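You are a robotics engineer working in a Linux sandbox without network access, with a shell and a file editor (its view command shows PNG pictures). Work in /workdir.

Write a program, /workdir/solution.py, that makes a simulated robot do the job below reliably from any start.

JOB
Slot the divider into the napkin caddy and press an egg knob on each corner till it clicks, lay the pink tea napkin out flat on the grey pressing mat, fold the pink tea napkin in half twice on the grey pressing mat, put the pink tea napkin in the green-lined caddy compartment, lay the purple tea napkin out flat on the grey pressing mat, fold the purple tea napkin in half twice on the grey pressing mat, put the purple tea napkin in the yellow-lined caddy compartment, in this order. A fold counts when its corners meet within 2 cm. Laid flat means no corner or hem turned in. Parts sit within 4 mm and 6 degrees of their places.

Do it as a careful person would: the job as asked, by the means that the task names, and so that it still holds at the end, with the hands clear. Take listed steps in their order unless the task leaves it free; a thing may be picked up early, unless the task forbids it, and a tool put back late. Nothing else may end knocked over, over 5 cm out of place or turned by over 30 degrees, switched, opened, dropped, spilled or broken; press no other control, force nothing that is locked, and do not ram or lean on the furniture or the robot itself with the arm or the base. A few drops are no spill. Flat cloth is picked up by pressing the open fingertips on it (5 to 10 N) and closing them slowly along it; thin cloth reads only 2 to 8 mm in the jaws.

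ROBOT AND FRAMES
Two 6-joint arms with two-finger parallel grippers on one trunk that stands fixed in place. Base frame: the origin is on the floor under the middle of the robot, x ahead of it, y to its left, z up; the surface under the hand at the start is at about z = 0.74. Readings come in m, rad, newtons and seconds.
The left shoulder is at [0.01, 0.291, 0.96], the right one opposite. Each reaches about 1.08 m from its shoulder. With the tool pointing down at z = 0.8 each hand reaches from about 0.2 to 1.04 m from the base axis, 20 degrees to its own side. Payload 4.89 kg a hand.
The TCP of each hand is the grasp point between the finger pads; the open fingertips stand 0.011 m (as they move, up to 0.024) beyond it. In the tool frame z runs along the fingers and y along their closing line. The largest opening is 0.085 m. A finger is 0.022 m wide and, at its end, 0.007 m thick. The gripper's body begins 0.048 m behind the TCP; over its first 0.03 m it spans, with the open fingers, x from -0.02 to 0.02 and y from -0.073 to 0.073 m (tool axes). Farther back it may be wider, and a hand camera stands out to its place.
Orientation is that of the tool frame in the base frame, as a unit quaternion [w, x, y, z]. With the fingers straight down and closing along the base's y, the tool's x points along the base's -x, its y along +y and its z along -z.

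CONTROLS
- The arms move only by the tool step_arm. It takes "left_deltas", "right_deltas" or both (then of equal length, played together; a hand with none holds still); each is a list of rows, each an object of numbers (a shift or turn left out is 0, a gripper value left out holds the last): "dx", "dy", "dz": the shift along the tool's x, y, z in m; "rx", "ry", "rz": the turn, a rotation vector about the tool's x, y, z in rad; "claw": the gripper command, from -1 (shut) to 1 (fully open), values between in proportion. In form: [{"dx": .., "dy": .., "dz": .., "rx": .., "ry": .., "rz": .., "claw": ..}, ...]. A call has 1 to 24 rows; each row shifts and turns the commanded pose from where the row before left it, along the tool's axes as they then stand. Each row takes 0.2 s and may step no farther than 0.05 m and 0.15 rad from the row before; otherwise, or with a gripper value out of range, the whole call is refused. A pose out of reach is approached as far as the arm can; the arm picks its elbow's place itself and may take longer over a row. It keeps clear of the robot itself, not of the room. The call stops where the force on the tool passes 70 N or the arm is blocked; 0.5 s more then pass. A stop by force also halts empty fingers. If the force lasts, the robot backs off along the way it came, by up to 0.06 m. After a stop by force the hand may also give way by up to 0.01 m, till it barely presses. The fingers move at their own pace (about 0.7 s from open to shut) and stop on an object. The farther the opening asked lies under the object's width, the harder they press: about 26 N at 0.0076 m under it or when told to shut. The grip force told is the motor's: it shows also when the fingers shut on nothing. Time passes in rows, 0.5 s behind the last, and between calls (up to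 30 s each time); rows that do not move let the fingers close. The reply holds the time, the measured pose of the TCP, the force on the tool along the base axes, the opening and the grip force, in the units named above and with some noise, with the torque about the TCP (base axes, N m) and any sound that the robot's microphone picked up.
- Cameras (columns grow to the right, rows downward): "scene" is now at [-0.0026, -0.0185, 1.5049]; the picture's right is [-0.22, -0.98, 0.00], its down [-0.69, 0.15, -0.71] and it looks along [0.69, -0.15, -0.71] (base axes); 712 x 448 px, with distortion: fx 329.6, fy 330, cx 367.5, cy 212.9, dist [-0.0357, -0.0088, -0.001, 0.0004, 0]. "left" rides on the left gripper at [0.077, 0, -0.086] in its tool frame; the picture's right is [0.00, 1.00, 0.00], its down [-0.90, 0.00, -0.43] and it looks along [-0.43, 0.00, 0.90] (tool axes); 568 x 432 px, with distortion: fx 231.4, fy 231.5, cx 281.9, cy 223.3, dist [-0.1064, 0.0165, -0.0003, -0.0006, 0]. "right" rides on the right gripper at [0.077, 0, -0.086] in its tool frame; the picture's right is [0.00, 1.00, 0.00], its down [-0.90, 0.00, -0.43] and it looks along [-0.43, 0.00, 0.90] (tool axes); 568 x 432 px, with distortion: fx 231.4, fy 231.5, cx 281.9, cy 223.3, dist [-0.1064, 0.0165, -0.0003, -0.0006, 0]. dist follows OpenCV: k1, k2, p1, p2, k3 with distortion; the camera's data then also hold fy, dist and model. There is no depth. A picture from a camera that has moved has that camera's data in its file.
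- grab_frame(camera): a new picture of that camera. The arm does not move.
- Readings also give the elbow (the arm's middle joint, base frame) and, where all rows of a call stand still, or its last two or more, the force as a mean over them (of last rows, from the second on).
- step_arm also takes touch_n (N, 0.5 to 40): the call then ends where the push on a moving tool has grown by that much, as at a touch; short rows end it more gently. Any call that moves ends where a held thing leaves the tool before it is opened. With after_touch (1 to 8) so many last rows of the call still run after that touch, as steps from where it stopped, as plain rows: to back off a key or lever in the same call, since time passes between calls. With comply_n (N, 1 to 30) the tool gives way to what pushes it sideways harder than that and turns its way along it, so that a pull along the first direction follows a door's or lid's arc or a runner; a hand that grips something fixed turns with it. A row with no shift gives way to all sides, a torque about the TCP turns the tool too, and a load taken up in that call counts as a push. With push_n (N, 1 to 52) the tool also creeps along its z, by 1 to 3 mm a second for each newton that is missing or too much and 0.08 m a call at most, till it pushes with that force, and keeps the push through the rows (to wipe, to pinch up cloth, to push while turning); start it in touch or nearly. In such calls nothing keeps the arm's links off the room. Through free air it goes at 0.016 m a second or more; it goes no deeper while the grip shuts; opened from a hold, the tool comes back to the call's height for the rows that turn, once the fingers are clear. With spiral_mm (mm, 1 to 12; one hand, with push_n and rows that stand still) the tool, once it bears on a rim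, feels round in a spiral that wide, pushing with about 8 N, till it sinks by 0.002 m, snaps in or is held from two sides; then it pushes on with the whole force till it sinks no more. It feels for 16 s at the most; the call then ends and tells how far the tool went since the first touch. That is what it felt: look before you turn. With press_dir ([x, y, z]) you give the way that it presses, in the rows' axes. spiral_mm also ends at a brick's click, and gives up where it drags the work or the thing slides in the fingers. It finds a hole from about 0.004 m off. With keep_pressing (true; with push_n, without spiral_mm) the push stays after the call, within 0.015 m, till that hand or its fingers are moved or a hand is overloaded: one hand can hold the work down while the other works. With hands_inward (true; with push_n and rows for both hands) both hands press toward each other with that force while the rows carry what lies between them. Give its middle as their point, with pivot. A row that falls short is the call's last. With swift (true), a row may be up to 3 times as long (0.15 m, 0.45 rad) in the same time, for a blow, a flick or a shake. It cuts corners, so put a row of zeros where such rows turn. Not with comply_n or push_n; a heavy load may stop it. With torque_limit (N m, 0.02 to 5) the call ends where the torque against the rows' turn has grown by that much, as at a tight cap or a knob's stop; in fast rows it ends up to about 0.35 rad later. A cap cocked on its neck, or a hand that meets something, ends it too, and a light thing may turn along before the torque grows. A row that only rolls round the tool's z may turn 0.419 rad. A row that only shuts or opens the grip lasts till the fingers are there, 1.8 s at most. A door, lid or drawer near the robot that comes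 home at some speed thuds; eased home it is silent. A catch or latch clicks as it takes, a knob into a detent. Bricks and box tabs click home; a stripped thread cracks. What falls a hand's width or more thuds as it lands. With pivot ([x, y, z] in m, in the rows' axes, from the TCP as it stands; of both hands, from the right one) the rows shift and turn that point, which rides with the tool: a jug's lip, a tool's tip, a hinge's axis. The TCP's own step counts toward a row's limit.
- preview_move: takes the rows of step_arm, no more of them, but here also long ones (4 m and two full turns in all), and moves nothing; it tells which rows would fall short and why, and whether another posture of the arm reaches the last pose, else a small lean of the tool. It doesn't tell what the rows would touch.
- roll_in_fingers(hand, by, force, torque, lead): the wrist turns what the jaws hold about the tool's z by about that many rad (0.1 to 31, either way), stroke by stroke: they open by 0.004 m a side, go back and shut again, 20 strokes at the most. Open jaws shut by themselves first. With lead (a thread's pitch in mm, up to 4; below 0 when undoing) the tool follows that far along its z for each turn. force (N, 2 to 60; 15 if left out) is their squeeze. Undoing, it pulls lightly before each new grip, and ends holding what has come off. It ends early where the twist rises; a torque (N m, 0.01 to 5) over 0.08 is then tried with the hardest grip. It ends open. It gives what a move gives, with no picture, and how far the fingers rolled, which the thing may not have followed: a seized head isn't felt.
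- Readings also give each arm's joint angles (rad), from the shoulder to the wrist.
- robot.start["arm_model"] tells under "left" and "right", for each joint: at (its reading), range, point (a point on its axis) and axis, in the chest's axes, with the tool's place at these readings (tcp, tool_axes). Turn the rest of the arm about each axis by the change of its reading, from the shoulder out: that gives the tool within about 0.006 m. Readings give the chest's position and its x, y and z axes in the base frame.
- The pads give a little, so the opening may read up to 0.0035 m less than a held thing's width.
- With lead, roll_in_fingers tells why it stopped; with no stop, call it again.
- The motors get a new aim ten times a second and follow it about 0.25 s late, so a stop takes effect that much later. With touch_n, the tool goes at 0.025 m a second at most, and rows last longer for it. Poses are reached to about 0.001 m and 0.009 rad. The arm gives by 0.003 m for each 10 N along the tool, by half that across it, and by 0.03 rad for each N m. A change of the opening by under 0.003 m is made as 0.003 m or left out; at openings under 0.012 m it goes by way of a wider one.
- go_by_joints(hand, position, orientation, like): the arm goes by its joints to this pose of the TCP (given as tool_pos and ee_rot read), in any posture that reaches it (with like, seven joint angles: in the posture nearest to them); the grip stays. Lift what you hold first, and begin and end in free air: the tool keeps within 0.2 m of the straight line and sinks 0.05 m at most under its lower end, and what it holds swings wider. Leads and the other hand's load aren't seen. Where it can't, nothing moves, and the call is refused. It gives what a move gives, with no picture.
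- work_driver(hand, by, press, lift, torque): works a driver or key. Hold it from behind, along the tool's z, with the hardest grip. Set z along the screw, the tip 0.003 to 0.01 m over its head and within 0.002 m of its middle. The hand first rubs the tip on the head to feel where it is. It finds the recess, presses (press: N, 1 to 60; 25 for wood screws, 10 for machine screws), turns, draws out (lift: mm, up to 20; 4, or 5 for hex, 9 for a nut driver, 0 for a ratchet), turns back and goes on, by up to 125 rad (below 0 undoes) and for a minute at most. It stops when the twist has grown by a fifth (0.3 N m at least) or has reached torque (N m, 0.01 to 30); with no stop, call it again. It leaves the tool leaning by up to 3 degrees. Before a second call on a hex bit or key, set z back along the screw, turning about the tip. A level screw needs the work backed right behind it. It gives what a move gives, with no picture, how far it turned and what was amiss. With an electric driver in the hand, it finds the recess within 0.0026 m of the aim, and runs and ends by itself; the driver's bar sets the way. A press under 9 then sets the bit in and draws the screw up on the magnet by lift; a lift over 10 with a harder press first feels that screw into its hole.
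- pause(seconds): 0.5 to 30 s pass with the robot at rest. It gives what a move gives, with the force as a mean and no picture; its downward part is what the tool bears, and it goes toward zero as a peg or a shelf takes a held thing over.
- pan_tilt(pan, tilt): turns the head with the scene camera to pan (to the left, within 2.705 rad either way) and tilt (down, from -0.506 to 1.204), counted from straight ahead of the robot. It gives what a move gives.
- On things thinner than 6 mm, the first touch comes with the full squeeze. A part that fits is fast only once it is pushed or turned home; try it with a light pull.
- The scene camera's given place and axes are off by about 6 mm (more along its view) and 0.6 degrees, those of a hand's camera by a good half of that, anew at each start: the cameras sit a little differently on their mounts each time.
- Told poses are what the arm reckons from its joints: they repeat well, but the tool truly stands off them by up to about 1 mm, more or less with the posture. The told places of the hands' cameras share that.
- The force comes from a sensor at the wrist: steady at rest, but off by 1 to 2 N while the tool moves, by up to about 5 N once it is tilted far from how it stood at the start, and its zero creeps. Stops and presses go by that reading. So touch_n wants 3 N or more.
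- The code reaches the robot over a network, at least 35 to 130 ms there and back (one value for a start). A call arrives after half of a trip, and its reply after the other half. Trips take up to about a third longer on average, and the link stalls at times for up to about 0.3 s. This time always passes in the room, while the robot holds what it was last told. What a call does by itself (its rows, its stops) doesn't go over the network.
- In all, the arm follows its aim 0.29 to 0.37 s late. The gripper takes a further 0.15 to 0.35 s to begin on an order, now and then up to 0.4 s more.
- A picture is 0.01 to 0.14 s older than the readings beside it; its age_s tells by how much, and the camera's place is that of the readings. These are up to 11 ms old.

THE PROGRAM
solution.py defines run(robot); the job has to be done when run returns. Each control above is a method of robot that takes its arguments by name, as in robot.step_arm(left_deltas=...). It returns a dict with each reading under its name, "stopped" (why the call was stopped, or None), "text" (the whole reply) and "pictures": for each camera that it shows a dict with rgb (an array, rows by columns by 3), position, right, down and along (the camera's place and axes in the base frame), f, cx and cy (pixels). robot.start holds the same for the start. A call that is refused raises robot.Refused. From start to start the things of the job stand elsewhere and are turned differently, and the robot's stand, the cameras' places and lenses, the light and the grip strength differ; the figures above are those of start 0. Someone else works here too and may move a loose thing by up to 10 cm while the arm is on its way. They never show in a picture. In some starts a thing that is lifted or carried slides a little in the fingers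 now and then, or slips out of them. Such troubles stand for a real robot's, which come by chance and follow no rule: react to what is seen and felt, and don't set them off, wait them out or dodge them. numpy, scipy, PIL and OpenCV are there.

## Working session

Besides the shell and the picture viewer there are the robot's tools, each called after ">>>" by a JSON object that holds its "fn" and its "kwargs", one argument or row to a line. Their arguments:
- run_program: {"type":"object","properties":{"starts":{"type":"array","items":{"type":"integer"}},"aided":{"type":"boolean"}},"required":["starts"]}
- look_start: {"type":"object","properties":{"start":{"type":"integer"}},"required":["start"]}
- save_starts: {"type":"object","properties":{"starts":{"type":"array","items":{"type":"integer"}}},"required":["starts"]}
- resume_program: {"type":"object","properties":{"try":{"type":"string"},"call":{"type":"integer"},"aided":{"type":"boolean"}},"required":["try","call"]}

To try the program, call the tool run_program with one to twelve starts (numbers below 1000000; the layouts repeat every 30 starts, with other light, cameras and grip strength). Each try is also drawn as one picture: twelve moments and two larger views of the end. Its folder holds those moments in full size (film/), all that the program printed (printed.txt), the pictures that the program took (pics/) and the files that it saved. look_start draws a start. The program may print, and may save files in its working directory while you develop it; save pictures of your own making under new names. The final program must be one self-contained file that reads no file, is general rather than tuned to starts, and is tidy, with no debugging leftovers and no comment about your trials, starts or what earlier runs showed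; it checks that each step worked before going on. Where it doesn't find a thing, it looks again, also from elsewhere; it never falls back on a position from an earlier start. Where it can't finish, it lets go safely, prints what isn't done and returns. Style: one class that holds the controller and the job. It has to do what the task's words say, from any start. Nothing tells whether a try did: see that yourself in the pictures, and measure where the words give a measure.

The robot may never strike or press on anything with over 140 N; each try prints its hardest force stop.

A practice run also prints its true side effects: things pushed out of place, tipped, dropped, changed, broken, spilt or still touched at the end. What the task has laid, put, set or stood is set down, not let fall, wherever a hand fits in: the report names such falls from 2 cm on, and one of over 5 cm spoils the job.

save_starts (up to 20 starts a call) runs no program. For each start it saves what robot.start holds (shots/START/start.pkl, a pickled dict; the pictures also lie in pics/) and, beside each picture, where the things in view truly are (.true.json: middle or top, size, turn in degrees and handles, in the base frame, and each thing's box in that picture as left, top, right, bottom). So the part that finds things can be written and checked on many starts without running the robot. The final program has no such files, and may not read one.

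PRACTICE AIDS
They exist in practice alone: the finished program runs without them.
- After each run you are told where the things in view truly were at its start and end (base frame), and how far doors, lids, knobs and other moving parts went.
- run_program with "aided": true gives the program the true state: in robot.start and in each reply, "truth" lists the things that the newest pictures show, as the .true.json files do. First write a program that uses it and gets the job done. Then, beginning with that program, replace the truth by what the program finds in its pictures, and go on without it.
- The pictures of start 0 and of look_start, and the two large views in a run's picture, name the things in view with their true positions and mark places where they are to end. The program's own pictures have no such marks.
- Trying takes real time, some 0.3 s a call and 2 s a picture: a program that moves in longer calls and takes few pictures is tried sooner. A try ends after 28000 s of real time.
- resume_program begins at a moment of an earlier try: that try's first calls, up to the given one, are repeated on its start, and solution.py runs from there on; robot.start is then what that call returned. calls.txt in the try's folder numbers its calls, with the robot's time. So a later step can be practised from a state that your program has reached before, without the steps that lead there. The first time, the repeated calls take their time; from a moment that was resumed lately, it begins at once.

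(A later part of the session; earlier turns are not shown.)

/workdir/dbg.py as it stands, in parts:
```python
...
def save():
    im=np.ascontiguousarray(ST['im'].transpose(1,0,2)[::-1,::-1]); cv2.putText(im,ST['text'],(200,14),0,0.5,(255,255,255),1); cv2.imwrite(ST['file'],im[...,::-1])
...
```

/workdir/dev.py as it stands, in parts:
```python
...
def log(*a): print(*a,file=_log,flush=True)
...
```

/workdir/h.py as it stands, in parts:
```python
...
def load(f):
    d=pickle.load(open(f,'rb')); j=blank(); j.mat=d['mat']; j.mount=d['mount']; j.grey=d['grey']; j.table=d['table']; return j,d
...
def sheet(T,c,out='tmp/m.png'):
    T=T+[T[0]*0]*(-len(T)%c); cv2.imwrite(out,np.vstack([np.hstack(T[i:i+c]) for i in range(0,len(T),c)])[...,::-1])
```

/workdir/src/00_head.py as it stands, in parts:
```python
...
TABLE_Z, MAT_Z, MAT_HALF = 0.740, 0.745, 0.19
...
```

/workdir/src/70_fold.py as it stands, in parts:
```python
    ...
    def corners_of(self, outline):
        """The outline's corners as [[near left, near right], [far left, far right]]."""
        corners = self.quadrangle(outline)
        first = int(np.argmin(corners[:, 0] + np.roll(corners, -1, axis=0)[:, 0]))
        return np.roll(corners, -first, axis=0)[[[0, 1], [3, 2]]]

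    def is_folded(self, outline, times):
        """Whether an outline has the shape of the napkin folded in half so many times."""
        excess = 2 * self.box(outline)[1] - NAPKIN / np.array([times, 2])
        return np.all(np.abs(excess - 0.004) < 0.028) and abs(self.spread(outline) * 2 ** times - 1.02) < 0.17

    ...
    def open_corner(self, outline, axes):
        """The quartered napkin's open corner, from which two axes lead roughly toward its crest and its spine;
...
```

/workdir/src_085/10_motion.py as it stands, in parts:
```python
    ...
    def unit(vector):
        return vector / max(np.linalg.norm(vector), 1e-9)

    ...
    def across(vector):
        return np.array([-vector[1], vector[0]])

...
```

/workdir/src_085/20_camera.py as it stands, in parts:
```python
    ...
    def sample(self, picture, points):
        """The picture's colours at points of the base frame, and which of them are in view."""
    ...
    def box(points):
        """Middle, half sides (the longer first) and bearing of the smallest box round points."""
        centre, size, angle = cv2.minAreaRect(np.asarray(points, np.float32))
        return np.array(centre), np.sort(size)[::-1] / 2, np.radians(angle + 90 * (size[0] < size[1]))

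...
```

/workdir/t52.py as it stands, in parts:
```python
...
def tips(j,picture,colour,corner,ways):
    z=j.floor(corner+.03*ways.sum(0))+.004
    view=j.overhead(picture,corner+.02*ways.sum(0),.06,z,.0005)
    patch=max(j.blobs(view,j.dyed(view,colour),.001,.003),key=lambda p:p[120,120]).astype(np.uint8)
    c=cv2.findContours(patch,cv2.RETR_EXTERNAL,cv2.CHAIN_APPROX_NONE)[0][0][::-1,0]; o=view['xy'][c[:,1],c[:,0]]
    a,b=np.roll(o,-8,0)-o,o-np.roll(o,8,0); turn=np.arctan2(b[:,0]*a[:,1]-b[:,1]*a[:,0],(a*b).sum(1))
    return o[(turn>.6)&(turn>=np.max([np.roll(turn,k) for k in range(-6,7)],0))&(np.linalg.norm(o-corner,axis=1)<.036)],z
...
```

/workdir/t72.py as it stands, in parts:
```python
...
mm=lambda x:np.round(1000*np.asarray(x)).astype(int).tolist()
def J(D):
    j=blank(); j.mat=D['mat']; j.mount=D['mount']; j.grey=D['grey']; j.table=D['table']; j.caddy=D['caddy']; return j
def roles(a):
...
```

```bash
cd /workdir; cat > t73.py <<'EOF'
from t72 import *
R=[]
for a in A:
    try: order,C0,C1,C2,u,v,q,b=roles(a)
    except Exception as e: continue
    if len(set(order))<4: continue
    P=C2[order]; S=C1[order]; F=np.linalg.norm(P[:,None]-P,axis=2).max()
    j=J(a['square']); near,far=j.corners_of(a['square']['outline']); ahead=j.across(j.unit(near[1]-near[0])); hem=j.unit(S[2,:2]-S[1,:2])
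    sa=[(S[0,:2]-S[1,:2])@hem,(S[0,:2]-S[1,:2])@ahead]; sb=[-(S[3,:2]-S[2,:2])@hem,(S[3,:2]-S[2,:2])@ahead]
    fa=[(P[0,:2]-P[1,:2])@u,(P[0,:2]-P[1,:2])@v]; fb=[(P[3,:2]-P[2,:2])@u,(P[3,:2]-P[2,:2])@v]; ll=[(P[1,:2]-P[2,:2])@u,(P[1,:2]-P[2,:2])@v]
    R.append((F,sa,sb,fa,fb,ll,a['peek2']['file'][5:-4].replace('_start','/'),S[:,2]-MAT_Z,b))
X=1000*np.array([np.r_[r[1],r[2],r[3],r[4],r[5]] for r in R if r[0]<.035])
print('sa_u sa_v sb_u sb_v fa_u fa_v fb_u fb_v ll_u ll_v'); print(X.mean(0).round(1)); print(X.std(0).round(1)); print(np.corrcoef(X.T).round(2))
for r in sorted(R,key=lambda r:r[0])[58:]: print(r[6],'F%d'%(1000*r[0]),'b',r[8],'sq a',mm(r[1]),'b',mm(r[2]),'z',mm(r[7]),'| f2 a',mm(r[3]),'b',mm(r[4]),'LL',mm(r[5]))
EOF
python3 t73.py | sed 's/, /,/g'
```

```text
sa_u sa_v sb_u sb_v fa_u fa_v fb_u fb_v ll_u ll_v
[1.9 8.1 0.7 7.9 7.8 3.3 3.5 5.1 1.9 0.3]
[5.5 3.7 4.8 4.  4.9 5.4 5.7 6.8 5.6 7.7]
[[ 1.    0.05 -0.47  0.08  0.51  0.19 -0.44 -0.08 -0.36 -0.09]
 [ 0.05  1.   -0.22  0.04  0.09  0.2  -0.01 -0.03 -0.01 -0.13]
 [-0.47 -0.22  1.   -0.2  -0.17 -0.11  0.67  0.05  0.36  0.23]
 [ 0.08  0.04 -0.2   1.   -0.08 -0.05 -0.39  0.64 -0.22  0.16]
 [ 0.51  0.09 -0.17 -0.08  1.    0.02  0.01 -0.28 -0.41 -0.05]
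 [ 0.19  0.2  -0.11 -0.05  0.02  1.   -0.15  0.02  0.02 -0.31]
 [-0.44 -0.01  0.67 -0.39  0.01 -0.15  1.   -0.44  0.5  -0.07]
 [-0.08 -0.03  0.05  0.64 -0.28  0.02 -0.44  1.   -0.23  0.38]
 [-0.36 -0.01  0.36 -0.22 -0.41  0.02  0.5  -0.23  1.   -0.41]
 [-0.09 -0.13  0.23  0.16 -0.05 -0.31 -0.07  0.38 -0.41  1.  ]]
054/75/c40 F18 b 1 sq a [5,9] b [-7,10] z [14,6,7,3] | f2 a [3,7] b [-5,7] LL [4,-8]
058/93/c15 F19 b 1 sq a [2,6] b [0,19] z [8,1,1,7] | f2 a [4,7] b [0,19] LL [4,8]
066/106/c37 F19 b 1 sq a [-1,6] b [6,4] z [8,1,1,13] | f2 a [2,6] b [14,-1] LL [10,-1]
085/116/c15 F19 b 1 sq a [2,10] b [1,6] z [3,1,1,13] | f2 a [13,1] b [13,-10] LL [5,-7]
085/116/c35 F19 b 1 sq a [8,12] b [-6,14] z [9,4,8,1] | f2 a [11,8] b [-1,8] LL [2,-6]
085/119/c37 F19 b 1 sq a [3,13] b [2,2] z [6,1,1,11] | f2 a [5,10] b [14,-3] LL [14,-13]
058/96/c16 F19 b 1 sq a [2,4] b [6,10] z [9,5,1,6] | f2 a [6,6] b [5,12] LL [2,12]
058/101/c14 F19 b 1 sq a [5,6] b [-4,7] z [5,2,7,4] | f2 a [7,18] b [-1,7] LL [-1,-3]
089/136/c32 F20 b 1 sq a [6,8] b [-4,7] z [6,6,1,7] | f2 a [12,7] b [0,4] LL [4,-12]
054/81/c51 F20 b 1 sq a [-5,10] b [5,7] z [9,9,4,10] | f2 a [9,3] b [12,9] LL [1,-2]
085/117/c43 F20 b 1 sq a [-9,10] b [10,-5] z [4,1,1,11] | f2 a [-1,3] b [17,-1] LL [18,-4]
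054/77/c44 F20 b 1 sq a [3,11] b [-1,5] z [2,5,8,8] | f2 a [7,17] b [-2,2] LL [-3,-1]
089/138/c21 F20 b 1 sq a [6,-6] b [2,5] z [13,6,9,12] | f2 a [9,9] b [4,3] LL [0,7]
085/122/c37 F20 b 1 sq a [7,10] b [-3,5] z [7,7,7,5] | f2 a [18,2] b [-1,6] LL [-1,1]
085/124/c19 F20 b 1 sq a [-10,9] b [10,6] z [13,11,1,5] | f2 a [11,-8] b [12,3] LL [0,19]
058/98/c35 F20 b 1 sq a [-3,8] b [5,5] z [5,1,1,6] | f2 a [0,3] b [13,1] LL [16,11]
054/81/c21 F21 b 1 sq a [-5,8] b [9,7] z [6,1,1,8] | f2 a [7,-1] b [18,0] LL [8,-9]
066/109/c16 F21 b 1 sq a [3,8] b [7,5] z [7,7,1,15] | f2 a [11,17] b [9,5] LL [0,-5]
058/100/c12 F22 b 1 sq a [3,16] b [-12,9] z [5,1,5,8] | f2 a [15,8] b [1,-2] LL [-1,-17]
054/77/c19 F22 b 1 sq a [5,8] b [-3,11] z [7,1,1,7] | f2 a [5,6] b [-3,4] LL [10,-11]
058/93/c34 F22 b 1 sq a [2,12] b [0,17] z [16,1,3,15] | f2 a [5,-1] b [3,14] LL [7,5]
089/129/c18 F23 b 1 sq a [1,7] b [6,6] z [6,1,1,2] | f2 a [9,-1] b [-6,13] LL [3,0]
085/125/c15 F23 b 1 sq a [-6,11] b [-2,15] z [7,11,9,3] | f2 a [-2,6] b [-3,8] LL [7,-13]
085/122/c19 F24 b 1 sq a [4,7] b [12,25] z [9,1,1,2] | f2 a [12,-5] b [8,22] LL [-3,10]
089/128/c20 F24 b 1 sq a [1,2] b [1,10] z [6,1,5,8] | f2 a [10,-9] b [3,7] LL [-9,23]
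054/69/c44 F25 b 1 sq a [-4,12] b [6,12] z [4,8,2,7] | f2 a [7,3] b [5,10] LL [-3,22]
066/110/c17 F25 b 1 sq a [0,10] b [-8,16] z [2,9,1,10] | f2 a [5,7] b [-1,13] LL [3,-11]
058/99/c57 F25 b 1 sq a [6,4] b [3,8] z [7,1,1,5] | f2 a [20,10] b [2,2] LL [-2,9]
058/95/c15 F25 b 1 sq a [0,9] b [-1,5] z [10,1,5,4] | f2 a [12,-4] b [9,-4] LL [11,-7]
054/71/c68 F25 b 1 sq a [2,6] b [3,9] z [4,7,1,6] | f2 a [10,1] b [2,25] LL [2,6]
089/130/c15 F26 b 1 sq a [9,19] b [2,1] z [3,1,1,2] | f2 a [25,8] b [10,-8] LL [1,-6]
058/102/c58 F26 b 1 sq a [-4,-4] b [5,13] z [20,17,8,9] | f2 a [5,3] b [4,13] LL [1,-9]
089/135/c39 F27 b 1 sq a [14,8] b [-3,4] z [16,5,10,7] | f2 a [14,-3] b [9,-7] LL [7,-11]
054/74/c47 F27 b 1 sq a [2,15] b [-1,13] z [7,3,1,5] | f2 a [3,20] b [0,14] LL [1,7]
066/115/c44 F29 b 1 sq a [1,5] b [0,8] z [15,10,1,13] | f2 a [3,-3] b [1,9] LL [12,-10]
054/67/c43 F30 b 1 sq a [-1,10] b [5,11] z [14,6,3,7] | f2 a [1,8] b [-1,30] LL [-3,5]
054/66/c21 F30 b 1 sq a [27,12] b [-13,13] z [14,4,1,2] | f2 a [16,-9] b [-16,14] LL [-19,24]
089/139/c15 F30 b 1 sq a [-6,13] b [-1,12] z [8,10,9,2] | f2 a [6,5] b [-1,29] LL [-2,5]
089/139/c39 F30 b 1 sq a [12,7] b [3,4] z [4,2,1,7] | f2 a [22,19] b [5,-3] LL [6,-6]
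089/130/c39 F31 b 1 sq a [2,5] b [-1,12] z [2,2,13,14] | f2 a [14,-3] b [-1,8] LL [5,-8]
054/79/c19 F42 b 1 sq a [-4,4] b [0,9] z [2,11,10,3] | f2 a [4,27] b [0,22] LL [-3,15]
085/121/c35 F46 b 1 sq a [0,6] b [9,9] z [12,0,1,4] | f2 a [1,-7] b [12,11] LL [-18,40]
054/70/c61 F51 b 1 sq a [1,7] b [3,-6] z [6,6,6,6] | f2 a [16,0] b [36,-37] LL [21,-24]
```

```bash
cd /workdir; for s in 133 138; do grep -n -E "SEE|BITE stow|STEP stow|LOST|STEP draw" runs/089_start$s/log.txt | cut -c1-140 | awk '/fold2/{f=1} f{print; n++} n>11{exit}'; done; grep -E "^SEE" runs/089_start13[234]/log.txt | grep purple | cut -c1-100 | sed 's/runs.089_start//; s/.log.txt//' | awk '{printf "%s %s %s %s | ", $1,$2,$4,$5} END{print ""}'
```

```text
269:SEE 14 pink fold2 0.26 0.25 box [157, 153] top 0.768 FOUR 9 [[-3, 0, -1], [6, 0, -1], [-2, -1, 4], [-3, 1, 0]]
279:SEE 16 pink fold2 0.26 0.25 box [157, 151] top 0.768 FOUR 9 [[-3, 0, -1], [6, 0, -1], [-2, -1, 4], [-3, 1, 0]]
286:BITE stow True 1 plough 37 [(1.9, 27)]
291:STEP stow True t=619/1411 {'lead': 0}
293:SEE 17 pink stow 0.26 0.26 box [179, 156] top 0.774 FOUR 31 [[-4, 9, 0], [-7, 6, -3], [14, -17, 3], [-1, 3, 1]]
295:SEE 18 pink flat 0.26 0.26 box [172, 155] top 0.774 FOUR 31 [[-4, 9, 0], [-7, 6, -3], [14, -17, 3], [-1, 3, 1]]
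310:SEE 19 pink flat 0.28 0.27 box [272, 139] top 0.778 Z [1, 1, -4, 6]
324:SEE 20 pink flat 0.65 0.62 box [305, 281] top 0.77 Z [15, 8, 5, 1]
339:SEE 21 pink flat 0.96 0.93 box [305, 302] top 0.766 Z [12, 1, 7, 9]
370:SEE 22 pink flat 0.97 0.94 box [304, 301] top 0.758 Z [12, 1, 1, 9]
399:SEE 23 pink flat 0.97 0.93 box [303, 301] top 0.758 Z [12, 1, 2, 9]
428:SEE 24 pink flat 0.97 0.93 box [303, 302] top 0.758 Z [11, 1, 2, 9]
290:SEE 20 pink fold2 0.26 0.24 box [156, 153] top 0.776 FOUR 20 [[-3, -7, 3], [-3, 1, -6], [6, 10, -6], [1, -4, 9]]
310:SEE 22 pink lead 0.25 0.25 box [155, 153] top 0.776 FOUR 22 [[-2, -7, 3], [-2, 0, -6], [8, 9, -6], [-4, -2, 9]]
317:BITE stow True 1 plough 37 [(1.5, 39)]
323:STEP stow True t=643/1556 {'lead': 1}
325:SEE 23 pink stow 0.25 0.26 box [157, 151] top 0.786 FOUR 43 [[-6, 8, 3], [6, 15, -6], [8, 3, -6], [-7, -25, 7]]
336:STEP draw_top True t=658/1602 {'lead': 1}
338:SEE 25 pink draw 0.26 0.25 box [179, 150] top 0.778 FOUR 30 [[-2, 9, 1], [6, 10, -4], [6, -7, -5], [-9, -13, 9]]
340:SEE 26 pink flat 0.26 0.25 box [173, 150] top 0.778 FOUR 30 [[-2, 9, 1], [6, 10, -4], [6, -7, -5], [-9, -13, 9]]
355:SEE 27 pink flat 0.28 0.26 box [247, 136] top 0.779 PAIRS [[-2, -1, 10], [15, -10, 15]]
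372:SEE 28 pink flat 0.46 0.44 box [257, 252] top 0.777 Z [22, 4, 10, 8]
388:SEE 29 pink flat 0.56 0.53 box [270, 256] top 0.77 Z [1, 10, 3, 1]
401:SEE 30 pink flat 0.52 0.5 box [258, 250] top 0.77 Z [1, 6, 13, 1]
132:SEE 23 flat 0.20 | 132:SEE 24 flat 0.36 | 132:SEE 25 flat 0.77 | 132:SEE 26 flat 0.98 | 132:SEE 27 flat 0.98 | 132:SEE 28 flat 0.96 | 132:SEE 29 flat 0.95 | 132:SEE 30 flat 0.97 | 132:SEE 31 flat 0.99 | 132:SEE 32 flat 0.97 | 132:SEE 33 flat 0.97 | 132:SEE 34 flat 0.98 | 132:SEE 35 flat 0.99 | 133:SEE 39 flat 0.27 | 134:SEE 20 flat 0.30 | 134:SEE 21 flat 0.33 | 134:SEE 22 flat 0.60 | 134:SEE 23 flat 0.98 | 134:SEE 24 flat 0.96 | 134:SEE 25 flat 0.97 | 134:SEE 26 flat 0.97 | 134:SEE 27 flat 0.98 | 134:SEE 28 flat 0.99 | 134:SEE 29 fold1 0.50 | 134:SEE 38 square 0.50 | 134:SEE 42 fold2 0.30 | 134:SEE 43 flat 0.30 | 134:SEE 44 flat 0.52 | 
```

```bash
cd /workdir; cat > t74.py <<'EOF'
from t72 import *
R=[]
for a in A:
    try: order,C0,C1,C2,u,v,q,b=roles(a)
    except Exception as e: continue
    if len(set(order))<4 or len(a['peeks'])<2: continue
    P=C2[order]; S=C1[order]; F=np.linalg.norm(P[:,None]-P,axis=2).max()
    m=np.median(P[:,:2],axis=0); d=(P[0,:2]-m); fa=[d@u,d@v]
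    D=a['peeks'][-2:][b]; j=J(D); near,far=j.corners_of(a['fold1']['outline']); ahead=j.across(j.unit(near[1]-near[0])); inward=j.across(ahead)*(1 if b else -1)
    r,c=np.meshgrid(np.arange(0.045,-0.008,-0.0003),np.arange(0.045,-0.008,-0.0003),indexing='ij')
    pts=S[1,:2]+r[...,None]*ahead+c[...,None]*inward
    rgb,seen=j.sample(D['pic'],np.insert(pts,2,MAT_Z+.003,axis=-1)); L=np.log(rgb.sum(-1)+12); mid=np.median(L[:80,:80])
    im=np.clip(170+(L-mid)*330,0,255).astype(np.uint8); im=np.ascontiguousarray(np.dstack([im]*3))
    for k,col in ((0,(0,255,0)),(1,(255,0,0))):
        e=S[k,:2]-S[1,:2]; cv2.circle(im,(int((0.045-e@inward)/.0003),int((0.045-e@ahead)/.0003)),3,col,1)
    cv2.putText(im,'%s z%d'%(str(mm(fa)),1000*(S[0,2]-MAT_Z)),(2,12),0,0.42,(255,0,255),1)
    R.append((np.linalg.norm(fa),im))
R.sort(key=lambda r:-r[0]); sheet([r[1] for r in R[:24]+R[-16:]],8)
EOF
python3 t74.py
```

```text
(no output)
```

View /workdir/tmp/m.png

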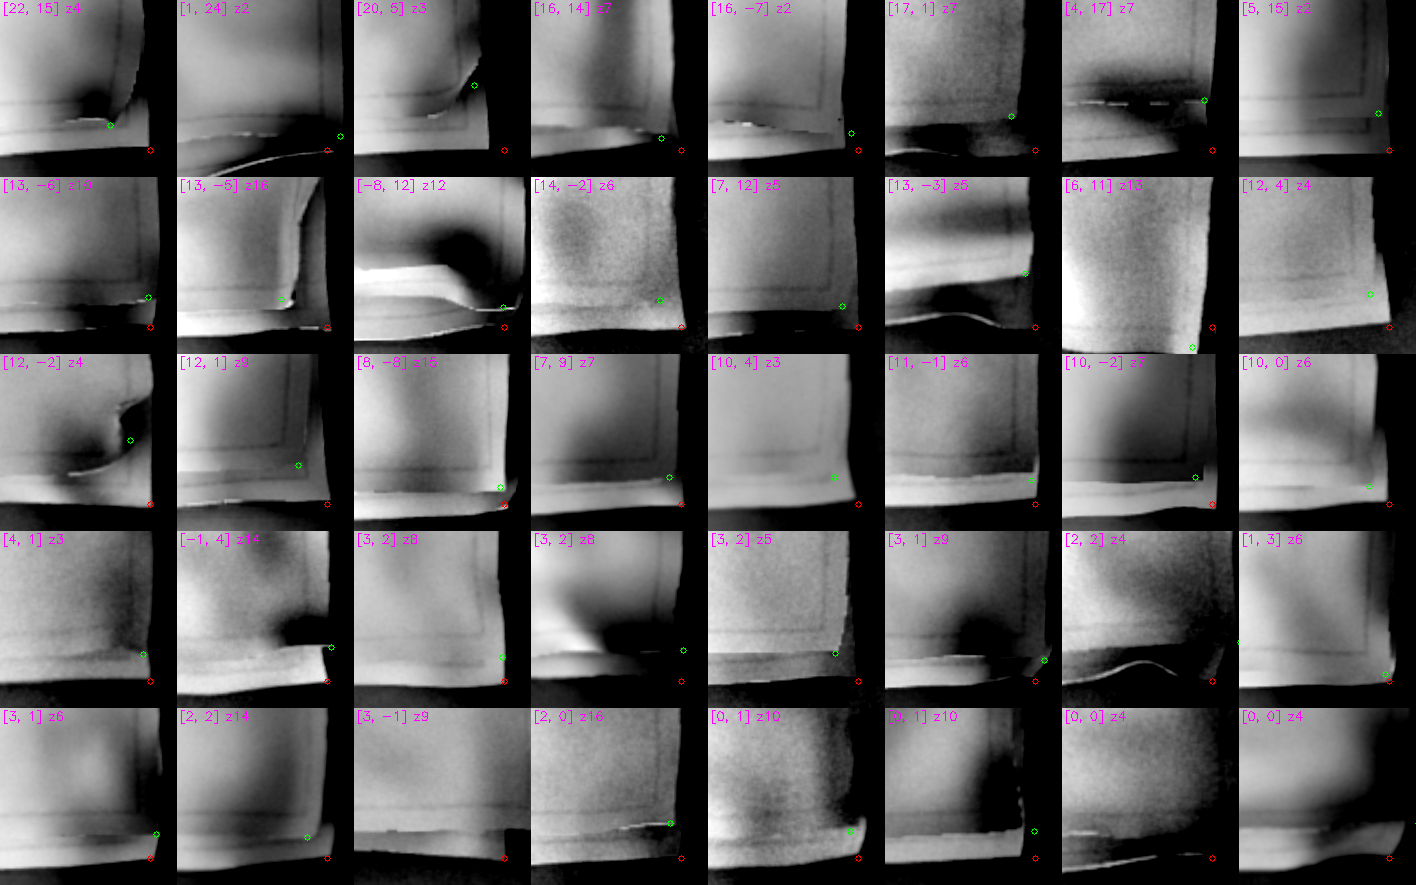

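```bash
cd /workdir; cat > t75.py <<'EOF'
from t72 import *
R=[]
for a in A:
    try: order,C0,C1,C2,u,v,q,b=roles(a)
    except Exception as e: continue
    D=a['peek2']; j=J(D); o=a['fold2']['outline']; j.peek=lambda *x:[D['pic']]
    if not j.is_folded(o,2): continue
    c=j.open_corner(o,np.diag([1,1 if b else -1]))
    P=C2[order]; F=np.linalg.norm(P[:,None]-P,axis=2).max(); Fxy=np.linalg.norm(P[:,None,:2]-P[:,:2],axis=2).max()
    if c is None: print('none',D['file'],mm(F)); continue
    notch=np.min((o-c.place)@j.unit(c.ways.sum(0))); spread=np.linalg.norm(c.tips[:,None]-c.tips,axis=2).max()
    bu,bv=[np.diff(np.percentile(o@w,[3,97]))[0] for w in c.ways]
    R.append(np.r_[F,Fxy,notch,2*j.box(o)[1].max(),spread,P[:,2].max()-MAT_Z,bu,bv,(c.tips[0]-c.place)@c.ways.T])
R=1000*np.array(R); np.save('tmp/f2.npy',R); R=R[np.argsort(R[:,0])]
print('F Fxy notch box spread curl bu bv topu topv')
for r in R[40:]: print(' '.join('%3.0f'%x for x in r), 'pass' if r[2]<9.5 and r[3]<168 and r[4]<16 and np.hypot(r[4],r[5])<19 else '')
ok=(R[:,2]<9.5)&(R[:,3]<168)&(R[:,4]<16)&(np.hypot(R[:,4],R[:,5])<19)
print(len(R),ok.sum(),(ok&(R[:,0]>20.4)).sum(),(~ok&(R[:,0]<20.4)).sum()); print(R[:40].mean(0).round(1)); print(R[:40].max(0).round(1))
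EOF
python3 t75.py
```

```text
none runs/066_start111/c33.pkl 14
F Fxy notch box spread curl bu bv topu topv
 16  13   5 158  13  10 155 154   1   9 pass
 16  15   6 157  16   8 156 156   2  11 pass
 16   8   4 161  10  16 159 161   4  12 pass
 16   6   8 158   8  17 155 158   4  16 pass
 16  16   3 158  12   8 157 155   4   8 pass
 16  16   4 163   9  11 157 153   3   7 pass
 17  13   5 159   8  14 156 156   6   6 pass
 17  12   4 159   8  16 158 153   6  10 pass
 17  15   6 160  11  10 150 159   6  14 pass
 18   6   5 161   4  18 159 158   8   7 pass
 18  17   5 161  17   9 159 155  15  -4 
 18  13   7 162  17  13 155 161   9   0 
 18  12   2 160   4  18 161 155   7   2 pass
 18  11   7 159   8  16 153 158   1   8 pass
 19  12   5 156  11  16 155 155   5  10 
 19  19   7 161  20   7 162 157  16   2 
 19  19   7 159   6   6 158 157   8  10 pass
 19  17  11 158  11   9 156 157   9  13 
 19  19  -1 159  19   9 156 158  -3  20 
 19  14   4 158  17  19 157 157  13  -2 
 19  18   6 165  17  15 162 153  12   5 
 19  15   3 155  15  12 152 155  -0  14 
 20  19  12 167  18  14 163 159  12  14 
 20  20   1 165   8   9 162 162   7   7 pass
 20  20   3 160   7   9 154 158  -1  10 pass
 20  18   5 162  30  10 155 160  33  15 
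 20  16   4 154  11  14 151 154  12  10 pass
 20  19   4 164  16  17 162 156  14  13 
 20  18   4 158   2  14 152 156   1   4 pass
 20  18   4 156   3  16 154 155   7   3 pass
 21  18   0 155   9  10 153 156  -2   9 pass
 21  20   3 164   9   5 160 162  10   1 pass
 21  21   4 163  10   5 160 161  12  -1 pass
 22  18   6 162  15  14 162 160  16  11 
 22  20   6 160   7  18 160 159   9  11 
 22  17   2 165  11  20 161 163   7  11 
 22  20  10 161  22  11 156 160  -4  16 
 23  15   2 161   7  20 156 156   1   9 
 23  23   8 158  15   6 157 157   2  16 pass
 24  23   9 158  21  16 157 157   2  19 
 24  24   3 159  10   7 158 160   1  11 pass
 24  24  10 168  25  10 163 166  14   8 
 25  25   2 177   8   6 163 174   6   6 
 26  24   5 166  25   9 155 165  -5  26 
 26  26   5 163   1   7 161 161   3   5 pass
 26  26   9 165  28   7 164 156  14   7 
 26  25   6 163  22   7 150 163   3  24 
 26  26   7 166   8   3 165 155  11   2 pass
 27  22   6 161  17  16 160 156   8  18 
 27  25   6 162  28  15 160 153   8   3 
 28  28   2 163  12   8 157 165   2  13 pass
 29  26  10 165  26  14 156 163   1  18 
 30  30   8 165  30  13 151 163  10  34 
 31  31  15 165  32   5 161 163   7  13 
 31  29   3 161  31  15 159 160   1  32 
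 31  31   5 159   8  12 157 153   6   3 pass
 31  28   9 157  28  16 156 156   0  17 
 42  42   7 161  22   6 158 161   8  22 
 46  44  24 179  11  16 167 174  33  14 
 52  52  32 175  25   6 177 170  48  40 
100 67 10 12
[ 12.7  11.3   4.  159.1   7.4   9.1 157.1 157.    5.5   6.2]
[ 15.7  15.5   9.  164.2  12.5  14.  165.5 163.   15.   13.4]
```

```bash
cd /workdir; cat > t76.py <<'EOF'
import numpy as np
R=np.load('tmp/f2.npy'); F,Fxy,notch,box,spread,curl,bu,bv,tu,tv=R.T
for B in (168,165,164,163,162.5,162,161.5,161,160):
  for S in (16,14,13):
    ok=(notch<9.5)&(box<B)&(spread<S)&(np.hypot(spread,curl)<19)
    print(B,S,ok.sum(),np.sort(F[ok])[-7:].round().astype(int))
print(np.sort(box[F<17]).round(1))
EOF
python3 t76.py; grep -h "corners_meet draw" runs/089_start*/log.txt | sort -k14 -n | awk '{print $4,$5,$6,$7,$8,$9,$10,$11,$12,$13,$14}'
```

```text
168 16 67 [21 23 24 26 26 28 31]
168 14 65 [21 21 24 26 26 28 31]
168 13 65 [21 21 24 26 26 28 31]
165 16 65 [21 21 23 24 26 28 31]
165 14 63 [21 21 21 24 26 28 31]
165 13 63 [21 21 21 24 26 28 31]
164 16 63 [21 21 23 24 26 28 31]
164 14 61 [21 21 21 24 26 28 31]
164 13 61 [21 21 21 24 26 28 31]
163 16 62 [21 21 23 24 26 28 31]
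163 14 60 [20 21 21 24 26 28 31]
163 13 60 [20 21 21 24 26 28 31]
162.5 16 58 [20 20 20 21 23 24 31]
162.5 14 56 [20 20 20 20 21 24 31]
162.5 13 56 [20 20 20 20 21 24 31]
162 16 57 [20 20 20 21 23 24 31]
162 14 55 [20 20 20 20 21 24 31]
162 13 55 [20 20 20 20 21 24 31]
161.5 16 55 [20 20 20 21 23 24 31]
161.5 14 53 [20 20 20 20 21 24 31]
161.5 13 53 [20 20 20 20 21 24 31]
161 16 49 [20 20 20 21 23 24 31]
161 14 47 [20 20 20 20 21 24 31]
161 13 47 [20 20 20 20 21 24 31]
160 16 42 [20 20 20 21 23 24 31]
160 14 40 [19 20 20 20 21 24 31]
160 13 40 [19 20 20 20 21 24 31]
[155.  155.6 155.6 156.2 156.4 156.7 156.9 157.  157.  157.  157.1 157.3
 157.5 157.5 157.5 157.5 157.8 157.9 158.  158.  158.1 158.2 159.  159.4
 159.4 159.4 159.4 159.7 159.8 160.  160.1 160.2 160.8 161.  161.  161.
 161.1 161.1 161.3 161.3 161.4 161.8 161.9 162.3 162.5 164.1 164.2]
True notch 0 box 151 spread 2 curl 7 F 6
True notch 1 box 151 spread 2 curl 7 F 9
True notch 3 box 153 spread 2 curl 8 F 10
True notch 6 box 150 spread 10 curl 10 F 10
True notch 0 box 151 spread 7 curl 9 F 12
True notch 7 box 155 spread 11 curl 14 F 13
False notch 13 box 158 spread 16 curl 14 F 18
True notch 6 box 152 spread 14 curl 11 F 18
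False notch 6 box 161 spread 16 curl 6 F 19
True notch 6 box 155 spread 12 curl 7 F 19
False notch 15 box 157 spread 27 curl 8 F 20
False notch 5 box 161 spread 22 curl 10 F 20
False notch 5 box 155 spread 15 curl 13 F 22
True notch 3 box 160 spread 10 curl 6 F 25
True notch 1 box 150 spread 4 curl 14 F 26
False notch -3 box 162 spread 25 curl 24 F 27
False notch 11 box 159 spread 23 curl 10 F 36
```

```bash
cd /workdir; cat src/40_assembly.py; cat src/30_survey.py
```

```text
    # ------------------------------------------------------------- divider

    def spot_divider(self, picture, near):
        """Rough frame and half sides of the brown board nearest to a place in a picture, or None."""
        view = self.table_view(picture, DIVIDER_Z, 0.002)
        brown = self.coloured(view, "brown") & self.inside(view, self.table, -0.015)
        boxes = [self.box(view["xy"][patch]) for patch in self.blobs(view, brown, 0.001, 0.005)]
        boards = [(np.array([*centre, bearing]), half) for centre, half, bearing in boxes
                  if 0.5 < half[0] / DIVIDER_HALF < 1.3 and half[1] < 0.04]
        return min(boards, key=lambda board: np.linalg.norm(board[0][:2] - near[:2]), default=None)

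    def centred(self, picture, frame, z, shown=DIVIDER_HALF):
        """The divider's frame, slid along its length to where a picture shows both its ends.
        The less of it shows brown, as under glare, the farther they are looked for."""
        along, aside = np.meshgrid(np.arange(-320, 321) * 0.0005, (-0.002, 0.0, 0.002))
        rgb, _ = self.sample(picture, self.placed(frame, np.stack([along, aside, np.full_like(along, z)], axis=-1)))
        tone = cv2.GaussianBlur(np.log(rgb.mean(axis=0) + 4), (1, 0), 0, sigmaY=2.0)
        jumps = np.linalg.norm(np.gradient(tone, axis=0), axis=1)
        likely = 1 / (1 + (np.maximum(np.abs(along[0]) - max(DIVIDER_HALF - shown, 0.0), 0.0) / 0.008) ** 2)
        ends = [(jumps[first] * jumps[first + span] * likely[first + span // 2], first + span // 2)
                for span in range(378, 396, 2) for first in range(len(jumps) - span)]
        return np.append(self.placed(frame, [along[0, max(ends)[1]], 0.0]), frame[2])

    def locate_divider(self):
        """The standing divider's frame, from above."""
        edges = self.rectangle(np.zeros(2), (DIVIDER_HALF, DIVIDER_THICK / 2), DIVIDER_Z, DIVIDER_Z, (-1, 1, 0))[1::2]
        for picture in self.views_of_table():
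            found = self.spot_divider(picture, self.mat)
            for _ in range(0 if found is None else 3):
                guess = found[0]
                self.park(["left"])
                picture = self.look("right", guess, 0.24, self.wrap(guess[2] + np.pi / 2, np.pi))
                found = self.spot_divider(picture, guess)
                if found is None:
                    break
                if np.linalg.norm(found[0][:2] - guess[:2]) < 0.015:
                    if found[1][1] > 0.018:
                        raise self.Stuck("the divider lies on its side")
                    rough = self.centred(picture, found[0], DIVIDER_Z, found[1][0])
                    frame, marks = self.fit([picture], rough, edges, (0.012, 0.008))
                    return self.centred(picture, frame, DIVIDER_Z) if marks > 40 else rough
        raise self.Stuck("the divider was not found")

    def feel_top(self, frame):
        """The height of the divider's arch, by a touch with the shut fingertips."""
        over = self.posed(frame, DIVIDER_TOP + 0.04 + TIP, self.wrap(frame[2] + np.pi / 2, np.pi))
        self.travel({"right": over}, jaws=0.0, clearance=0.86)
        self.move({"right": [self.shifted("right", -0.07)]}, touch_n=4.0)
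        top = self.height("right") - TIP
        self.move({"right": [over]})
        return top

    def divider_in_slots(self, picture):
        view = self.overhead(picture, self.caddy, 0.11, DIVIDER_Z + SLOT_RISE, 0.001)
        strip = self.placed(self.caddy, [[0.01, 0.09], [-0.01, 0.09], [-0.01, -0.09], [0.01, -0.09]])
        return self.coloured(view, "brown")[self.inside(view, strip)].mean() > 0.15

    def overhang(self, picture):
        """How far the slotted divider sticks out of the caddy, to its left or right."""
        out, aside = np.meshgrid(np.arange(0.002, 0.07, 0.001), (0.0, -0.011, 0.011))
        gains = {0.0: 0.0}
        for sign in (1, -1):
            points = np.stack([aside, sign * (DIVIDER_HALF + out), np.full_like(out, DIVIDER_Z + SLOT_RISE)], axis=-1)
            tone = np.log(self.sample(picture, self.placed(self.caddy, points))[0] + 4)
            gains.update(zip(sign * out[0], np.cumsum(np.linalg.norm(tone[1:] - tone[0], axis=-1).min(axis=0) - 0.35)))
        return max(gains, key=gains.get)

    def slot_divider(self):
        seat, home = DIVIDER_TOP + SLOT_RISE, False
        for _ in range(6):
            picture = self.locate_caddy()
            if self.divider_in_slots(picture):
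                divider = np.append(self.placed(self.caddy, [0.0, self.overhang(picture)]), self.caddy[2] + np.pi / 2)
                divider = self.centred(picture, divider, DIVIDER_Z + SLOT_RISE)
                top = seat if home else self.feel_top(divider)
                log('in slots', divider - self.caddy, top - seat)
                if abs(top - seat) < 0.003 and np.linalg.norm(divider[:2] - self.caddy[:2]) < 0.003:
                    return
            else:
                divider = self.locate_divider()
                top = DIVIDER_TOP if self.on_mat(divider) else self.feel_top(divider)
            log('divider', divider, top, 'caddy', self.caddy)
            home = top > DIVIDER_Z and self.carry_divider(divider, top)
        raise self.Stuck("the divider does not sit in its slots")

    def carry_divider(self, divider, top):
        """Take the divider by its arch and push it into the slots; True if it went all the way down."""
        seat = DIVIDER_TOP + SLOT_RISE
        yaw = self.wrap(divider[2] - np.pi / 2, np.pi) + np.pi / 2
        grasp = self.posed(divider, top, yaw)
        self.travel({"right": self.raised(grasp, 0.04)}, jaws=0.032, clearance=0.86)
        self.arrive("right", grasp)
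        self.set_jaws(["right"], 0.0)
        over = self.posed(self.caddy, seat + 0.028, yaw + self.wrap(self.caddy[2] + np.pi / 2 - yaw, np.pi))
        home = False
        for aside in (0.0, 0.002, -0.002):
            over[:2] = self.caddy[:2] + aside * self.heading(self.caddy[2])
            held = abs(self.opening("right") - DIVIDER_THICK) < 0.004
            if home or not held or not self.travel({"right": over}, clearance=seat + 0.038):
                break
            self.arrive("right", over)
            self.move({"right": [self.shifted("right", -0.034)]}, touch_n=5.0)
            self.press_down("right", 8.0, rest=4)
            if self.height("right") > seat + 0.015:
                self.press_down("right", 12.0, spiral_mm=4)
            if self.height("right") > seat + 0.003:
                twists = np.outer([1, 2, 1, 0, -1, -2, -1, 0], [0, 0, 0, 0.02, 0, 0])
                self.move({"right": self.pose["right"] + twists}, push_n=12.0)
            self.press_down("right", 15.0)
            home = self.height("right") < seat + 0.002
            self.resync("right")
        self.let_go("right", 0.032)
        return home

    def let_go(self, hand, width, lift=0.05):
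        """Ease off any push, open and rise."""
        self.resync(hand)
        self.set_jaws([hand], width)
        self.move({hand: [self.within_reach(hand, self.shifted(hand, lift))]}, rest=1)

    # ---------------------------------------------------------------- eggs

    def pegs(self):
        return self.placed(self.caddy, [[a * PEG[0], b * PEG[1]] for a in (1, -1) for b in (1, -1)])

    def spot_eggs(self, picture, z=EGG_Z):
        """Rough places of all egg knobs in a picture."""
        view = self.table_view(picture, z, 0.002)
        blueness = (view["rgb"] @ [-1, 0, 1]).astype(np.float32)
        standout = cv2.morphologyEx(blueness, cv2.MORPH_TOPHAT, np.ones((21, 21), np.uint8))
        blue = self.coloured(view, "blue") & (standout > 25) & self.inside(view, self.table, -0.005)
        return [view["xy"][patch].mean(axis=0) for patch in self.blobs(view, blue, 1.5e-4, 0.006)
                if patch.sum() * view["cell"] ** 2 < 2e-3 and np.median(view["chroma"][patch][:, 0]) < -0.04]

    def egg_outline(self, picture, near, z):
        outline = self.round_outline(picture, np.asarray(near[:2]), z, (0.006, 0.024), (-1, 0, 1))
        return outline if outline and 0.010 < outline[1][1] < 0.0145 else None

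    def near_peg(self, picture, egg):
        """Whether an egg seen at that place on the table's level would be on a peg at a peg's level."""
        raised = self.on_plane(picture, self.project(picture, np.append(egg, EGG_Z)), EGG_Z + EGG_RISE)
        return np.linalg.norm(self.pegs() - raised, axis=1).min() < 0.008

    def locate_egg(self):
        """A loose egg's outline from straight above: the nearest one that stands, else one that lies."""
        def pictures():
            yield self.look("right", self.mat, 0.32, self.outward("right", self.mat))
            yield from self.views_of_table()

        for picture in pictures():
            eggs, lying = [egg for egg in self.spot_eggs(picture) if not self.near_peg(picture, egg)], None
            for egg in sorted(eggs, key=lambda egg: egg[0]):
                for _ in range(2):
                    self.park(["left"])
                    close = self.look("right", egg, 0.17, self.outward("right", egg))
                    seen = [other for other in self.spot_eggs(close) if not self.near_peg(close, other)]
                    nearest = min(seen, key=lambda other: np.linalg.norm(other - egg), default=None)
                    outline = None if nearest is None else self.egg_outline(close, nearest, EGG_Z)
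                    if outline is None:
                        break
                    if np.linalg.norm(outline[0] - egg) < 0.015:
                        if not self.lies(outline):
                            return outline
                        lying = outline
                        break
                    egg = outline[0]
            if lying:
                return lying
        raise self.Stuck("no loose egg knob was found")

    @staticmethod
    def lies(outline):
        return outline[1][0] - outline[1][1] > 0.002

    def socket_depth(self, centre, way):
        """How dark a hole shows at one end of an egg that lies on the mat, seen aslant."""
        plane = self.outward("right", centre)
        picture = self.look("right", centre + 0.11 * way, 0.16, plane + self.wrap(self.bearing(way) + np.pi / 2 - plane, np.pi))
        view = self.overhead(picture, centre + 0.0155 * way, 0.015, MAT_Z + EGG_RADIUS, 0.0005)
        blue = cv2.GaussianBlur(view["rgb"][..., 2].astype(np.float32), (0, 0), 1.5)
        holes = cv2.morphologyEx(blue, cv2.MORPH_BLACKHAT, np.ones((21, 21), np.uint8))
        return holes[18:-18, 18:-18].max() / blue.max()

    def waist_pose(self, place, yaw, lean):
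        """The hand's pose with the very tips of the fingers at the waist of an egg that rests at a place."""
        pose = self.posed(place, self.floor(place) + EGG_RADIUS, yaw, lean)
        pose[:3] -= self.rotation(yaw, lean).apply([0, 0, TIP - 0.006])
        return self.within_reach("right", pose)

    def stand_up(self, centre, bearing):
        """Tip a lying egg onto its base; where there is no room for that, first lay it in the middle of the mat."""
        spot = self.mat[:2] - 0.03
        plane = self.outward("right", spot)
        if np.linalg.norm(centre - spot) < 0.08 and abs(self.wrap(bearing - plane, np.pi)) > 0.35:
            base = max(self.heading(bearing), -self.heading(bearing), key=partial(self.socket_depth, centre))
            start = self.waist_pose(centre + 0.003 * base, plane + self.wrap(self.bearing(base) - plane), 0.5)
            end = self.waist_pose(spot, plane, -1.0)
        else:
            along_wall = self.caddy[2] + np.pi / 2 * (abs(self.offsets_in(self.caddy, centre)[1] - CADDY_HALF[1]) < 0.035)
            yaw = plane + self.wrap((bearing if self.has_room(centre) else along_wall) - plane, np.pi)
            start = self.reaching("right", centre, self.floor(centre) + EGG_RADIUS - 0.006, yaw)
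            end = self.waist_pose(spot, yaw + self.wrap(plane + 0.8 - bearing, np.pi), 0.0)
        self.travel({"right": self.raised(start, 0.05)}, jaws=0.042, clearance=0.86)
        self.arrive("right", start)
        self.set_jaws(["right"], 0.0)
        if self.holds_egg() and self.travel({"right": self.raised(end, 0.01)}, clearance=0.86):
            self.move({"right": [self.shifted("right", -0.014)]}, touch_n=3.0)
        self.let_go("right", 0.046)

    def egg_pose(self, centre, z, yaw, lean):
        """The hand's pose with an egg's middle at that place."""
        return self.posed(centre - EGG_HOLD * np.tan(lean) * self.heading(yaw), z + EGG_HOLD, yaw, lean)

    def peg_attitude(self, *places):
        """Yaw (from outward) and the least lean with which the hand can work at all these places."""
        for swing, lean in [(0.0, lean) for lean in (0.0, 0.1, -0.1, 0.2, -0.2, 0.3, -0.3, 0.4)] + \
                           [(2.88, -lean) for lean in np.arange(0.4, 0.95, 0.05)]:
            if all(self.reachable("right", self.egg_pose(place, z, self.outward("right", place) + swing, lean))
                   for place in places for z in (EGG_Z, EGG_Z + EGG_RISE + 0.015)):
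                return swing, lean
        raise self.Stuck("a corner of the caddy is out of reach")

    def held_egg(self, picture):
        """How many rows the held egg's middle is off its place in a picture of the right hand."""
        position, rotation = picture["tool"]
        column, row = np.round(self.project(picture, position + rotation.apply([0, 0, EGG_HOLD]))).astype(int)
        warmth = self.chroma(picture, cv2.GaussianBlur(picture["rgb"], (0, 0), 1.2))[..., 1]
        slope = np.gradient(warmth[row - 48:row + 42, column - 5:column + 6].mean(axis=1))
        return (slope[:45].argmin() + 45 + slope[45:].argmax()) / 2 - 49

    def sight_peg(self, index, swing):
        """Measure a peg's place from above; with the picture."""
        for _ in range(3):
            peg = self.pegs()[index]
            picture = self.look("right", peg, 0.18, self.outward("right", peg) + swing)
            outline = self.round_outline(picture, peg, PEG_Z, (0.001, 0.007), (1, -0.5, -0.8))
            if outline and np.linalg.norm(outline[0] - peg) < 0.004 and 0.002 < outline[1][1] < 0.0045:
                return outline[0], picture
            self.locate_caddy()
        return self.pegs()[index], picture

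    def holds_egg(self):
        return 0.018 < self.opening("right") < 0.034

    def fit_egg(self, index):
        """Fetch an egg and press it on a peg; True if it clicked."""
        outline = centre, half, bearing = self.locate_egg()
        if self.lies(outline):
            log('lying', outline)
            self.stand_up(centre, bearing)
            return False
        swing, lean = self.peg_attitude(centre, self.pegs()[index])
        grasp = self.egg_pose(centre, EGG_Z, self.outward("right", centre) + swing, lean)
        self.travel({"right": self.raised(grasp, 0.04)}, jaws=0.046, clearance=0.84)
        self.arrive("right", grasp)
        grip = self.measured("right")[1].inv().apply(np.append(centre, EGG_Z) - self.measured("right")[0]) * [1, 0, 1]
        self.set_jaws(["right"], 0.0)
        if not self.holds_egg():
            self.let_go("right", 0.046)
            return False
        peg, picture = self.sight_peg(index, swing)
        log('egg', centre, half, 'grip', grip, 'carried', self.held_egg(picture), 'peg', peg, peg - self.pegs()[index], swing, lean)
        if self.holds_egg() and abs(self.held_egg(picture)) > 5.0:
            self.travel({"right": self.raised(grasp, 0.02)}, clearance=0.84)
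            self.move({"right": [self.shifted("right", -0.022)]}, touch_n=3.0)
            self.let_go("right", 0.046)
            return False
        pose = self.posed(peg, EGG_Z + EGG_RISE + 0.012, self.outward("right", peg) + swing, lean)
        pose[:3] -= self.rotation(*pose[3:]).apply(grip)
        if not (self.holds_egg() and self.travel({"right": pose}, clearance=0.84)):
            return False
        self.arrive("right", pose)
        self.heard.clear()
        self.move({"right": [self.shifted("right", -0.016)]}, touch_n=4.0)
        self.press_down("right", 7.0)
        on_top = self.height("right") > pose[2] - 0.0102
        self.press_down("right", 28.0, **({"spiral_mm": 4} if on_top else {}))
        self.let_go("right", 0.046, 0.04)
        for _ in range(2):
            if "snap" not in self.heard and self.egg_on_peg(peg):
                self.thumb(peg, pose[3], lean)
        return "snap" in self.heard

    def press_down(self, hand, force, rest=2, **options):
        down = self.aim[hand][1].inv().apply([0, 0, -1.0])
        self.move({hand: [self.pose[hand]]}, rest=rest, push_n=force, press_dir=down.tolist(), **options)

    def egg_on_peg(self, peg):
        outline = self.egg_outline(self.shoot("right"), peg, EGG_Z + EGG_RISE)
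        return outline is not None and np.linalg.norm(outline[0] - peg) < 0.006

    def thumb(self, peg, yaw, lean):
        """Press a seated egg home from above with the shut fingertips."""
        touch = np.array([-0.009 * np.sign(lean) * (abs(lean) > 0.05), 0, TIP])
        top = np.append(peg, EGG_Z + EGG_RISE + 0.016 + 0.02) - self.rotation(yaw, lean).apply(touch)
        self.set_jaws(["right"], 0.0)
        self.arrive("right", [*top, yaw, lean, 0.0])
        self.move({"right": [self.shifted("right", -0.026)]}, touch_n=4.0)
        self.press_down("right", 32.0, rest=6)
        self.move({"right": [self.within_reach("right", self.shifted("right", 0.05))]}, rest=1)
        self.set_jaws(["right"], 0.046)

    def fit_eggs(self):
        for index in range(4):
            for _ in range(8):
                if self.fit_egg(index):
                    break
                self.locate_caddy()
            else:
                raise self.Stuck("an egg knob did not click on")

    # -------------------------------------------------------------- survey

    def mat_edges(self):
        return self.rectangle(np.zeros(2), (MAT_HALF, MAT_HALF), TABLE_Z, MAT_Z, (1, 0, -1))

    def caddy_edges(self):
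        edges = self.rectangle(np.zeros(2), CADDY_HALF, TABLE_Z, RIM_Z, (1, 0, -1))
        for sign in (1, -1):
            lining = self.rectangle(np.array([sign * COMPARTMENT, 0]), (0.09, 0.09), RIM_Z, LINING_Z, (0, -1, 1))
            for start, end, normal, outer, inner, weights in lining:
                on_floor = normal[0] == -sign
                edges.append((start, end, normal, inner if on_floor else outer, inner, weights))
        return edges

    def table_view(self, picture, z=MAT_Z, cell=0.003):
        return self.overhead(picture, (0.75, -0.1), 0.95, z, cell)

    def spot_mat(self, picture):
        """The mat's rough frame: a grey square with wood around it."""
        view = self.table_view(picture, cell=0.004)
        grey, wood = (self.coloured(view, colour).astype(np.float32) for colour in ("grey", "wood"))
        inner, outer = (round(2 * half / view["cell"]) | 1 for half in (MAT_HALF, MAT_HALF + 0.03))
        ring = cv2.blur(wood, (outer, outer)) * outer ** 2 - cv2.blur(wood, (inner, inner)) * inner ** 2
        likeness = cv2.blur(grey, (inner, inner)) ** 2 * ring / (outer ** 2 - inner ** 2)
        best = np.unravel_index(likeness.argmax(), likeness.shape)
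        return np.append(view["xy"][best], 0.0) if likeness[best] > 0.25 else None

    def spot_table(self, picture):
        """The corners of the wooden top on which the mat lies."""
        view = self.overhead(picture, self.mat, 0.7, TABLE_Z, 0.002)
        mat = self.inside(view, self.placed(self.mat, MAT_HALF * SQUARE), 0.01)
        top = max(self.blobs(view, self.coloured(view, "wood") | mat, 0.1, 0.02), key=lambda patch: patch[mat].sum())
        xs, ys = (np.ma.masked_where(~top, view["xy"][..., axis]) for axis in (0, 1))
        xs = xs[mat.any(axis=1)]
        near, far, right, left = (np.percentile(ends.compressed(), share) for ends, share in (
            (xs.min(axis=1), 40), (xs.max(axis=1), 30), (ys.min(axis=0), 20), (ys.max(axis=0), 80)))
        return np.array([[far, left], [far, right], [near, right], [near, left]])

    def on_mat(self, places):
        return self.offsets_in(self.mat, places).max() < MAT_HALF

    def balance(self, picture):
        """Take the camera's colour cast from the mat."""
        view = self.overhead(picture, self.mat, MAT_HALF - 0.02, MAT_Z, 0.005)
        if view["seen"].mean() > 0.3:
            self.grey[picture["name"]] += np.median(view["chroma"][view["seen"]], axis=0)

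    def calibrate(self, pictures):
        """Place the mat and correct the cameras' mounts by its edges."""
        self.mat, _ = self.fit(pictures, self.mat, self.mat_edges(), (0.04, 0.025))
        self.mat, marks = self.fit(pictures, self.mat, self.mat_edges(), (0.018, 0.008), tuple(self.mount))
        for picture in {picture["name"]: picture for picture in pictures}.values():
            self.balance(picture)
        return marks > 40 * len(pictures)

    def survey(self):
        self.park()
        pan, tilt = self.reading["head pan, tilt"]
        for turn in (0.0, 0.3, -0.3):
            if turn:
                self.reading = self.robot.pan_tilt(pan=pan + turn, tilt=tilt)
            pictures = [self.shoot("scene")]
            self.mat = self.spot_mat(pictures[0])
            if self.mat is None:
                continue
            self.table = self.spot_table(pictures[0])
            for hand in HANDS:
                for swing, height in ((1.5, 0.38), (0.0, 0.30), (-1.5, 0.38)):
                    yaw = self.outward(hand, self.mat) - SIDE[hand] * swing
                    pictures.append(self.look(hand, self.mat, height, yaw))
                self.park([hand])
            if self.calibrate(pictures):
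                self.table = self.spot_table(pictures[0])
                return
        raise self.Stuck("the pressing mat was not found")

    def spot_caddy(self, picture):
        """The caddy's rough frame, with x toward the green lining, which a napkin may cover."""
        view = self.table_view(picture, LINING_Z + 0.01, 0.004)
        on_table = self.inside(view, self.table)
        green, yellow = (view["xy"][max(self.blobs(view, self.coloured(view, colour) & on_table, 0.006, 0.015),
                                        key=np.sum, default=np.zeros_like(on_table))] for colour in ("green", "yellow"))
        if len(yellow) and self.caddy is not None and len(green) < 0.7 * len(yellow):
            centre, _, bearing = self.box(yellow)
            yaw = self.caddy[2] + self.wrap(bearing - self.caddy[2], np.pi / 2)
            return np.append(centre + COMPARTMENT * self.heading(yaw), yaw)
        if not (len(green) and len(yellow)):
            return None
        green, yellow = green.mean(axis=0), yellow.mean(axis=0)
        return np.append((green + yellow) / 2, self.bearing(green - yellow))

    def views_of_table(self):
        """Pictures that cover the table between them, taken one by one as they are asked for."""
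        self.park()
        yield self.shoot("scene")
        for hand, aside in (("right", 0.0), ("right", -0.36), ("left", 0.34)):
            self.park([other for other in HANDS if other != hand])
            for ahead in (0.0, 0.22):
                target = self.mat[:2] + [ahead, aside]
                yield self.look(hand, target, 0.38, self.outward(hand, target))

    def locate_caddy(self):
        """Measure the caddy's frame from above, wherever it is now; returns the picture."""
        def guesses():
            if self.caddy is not None:
                yield self.caddy
            yield from map(self.spot_caddy, self.views_of_table())

        for guess in guesses():
            for _ in range(0 if guess is None else 2):
                self.park(["left"])
                picture = self.look("right", guess, 0.30, self.wrap(guess[2], np.pi) + np.pi / 2)
                rough = self.spot_caddy(picture)
                if rough is None:
                    break
                frame, marks = self.fit([picture], rough, self.caddy_edges(), (0.025, 0.01, 0.005))
                if marks > 130 and np.linalg.norm(frame[:2] - guess[:2]) < 0.04:
                    self.caddy = frame
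                    return picture
                guess = rough
        raise self.Stuck("the caddy was not found")
```

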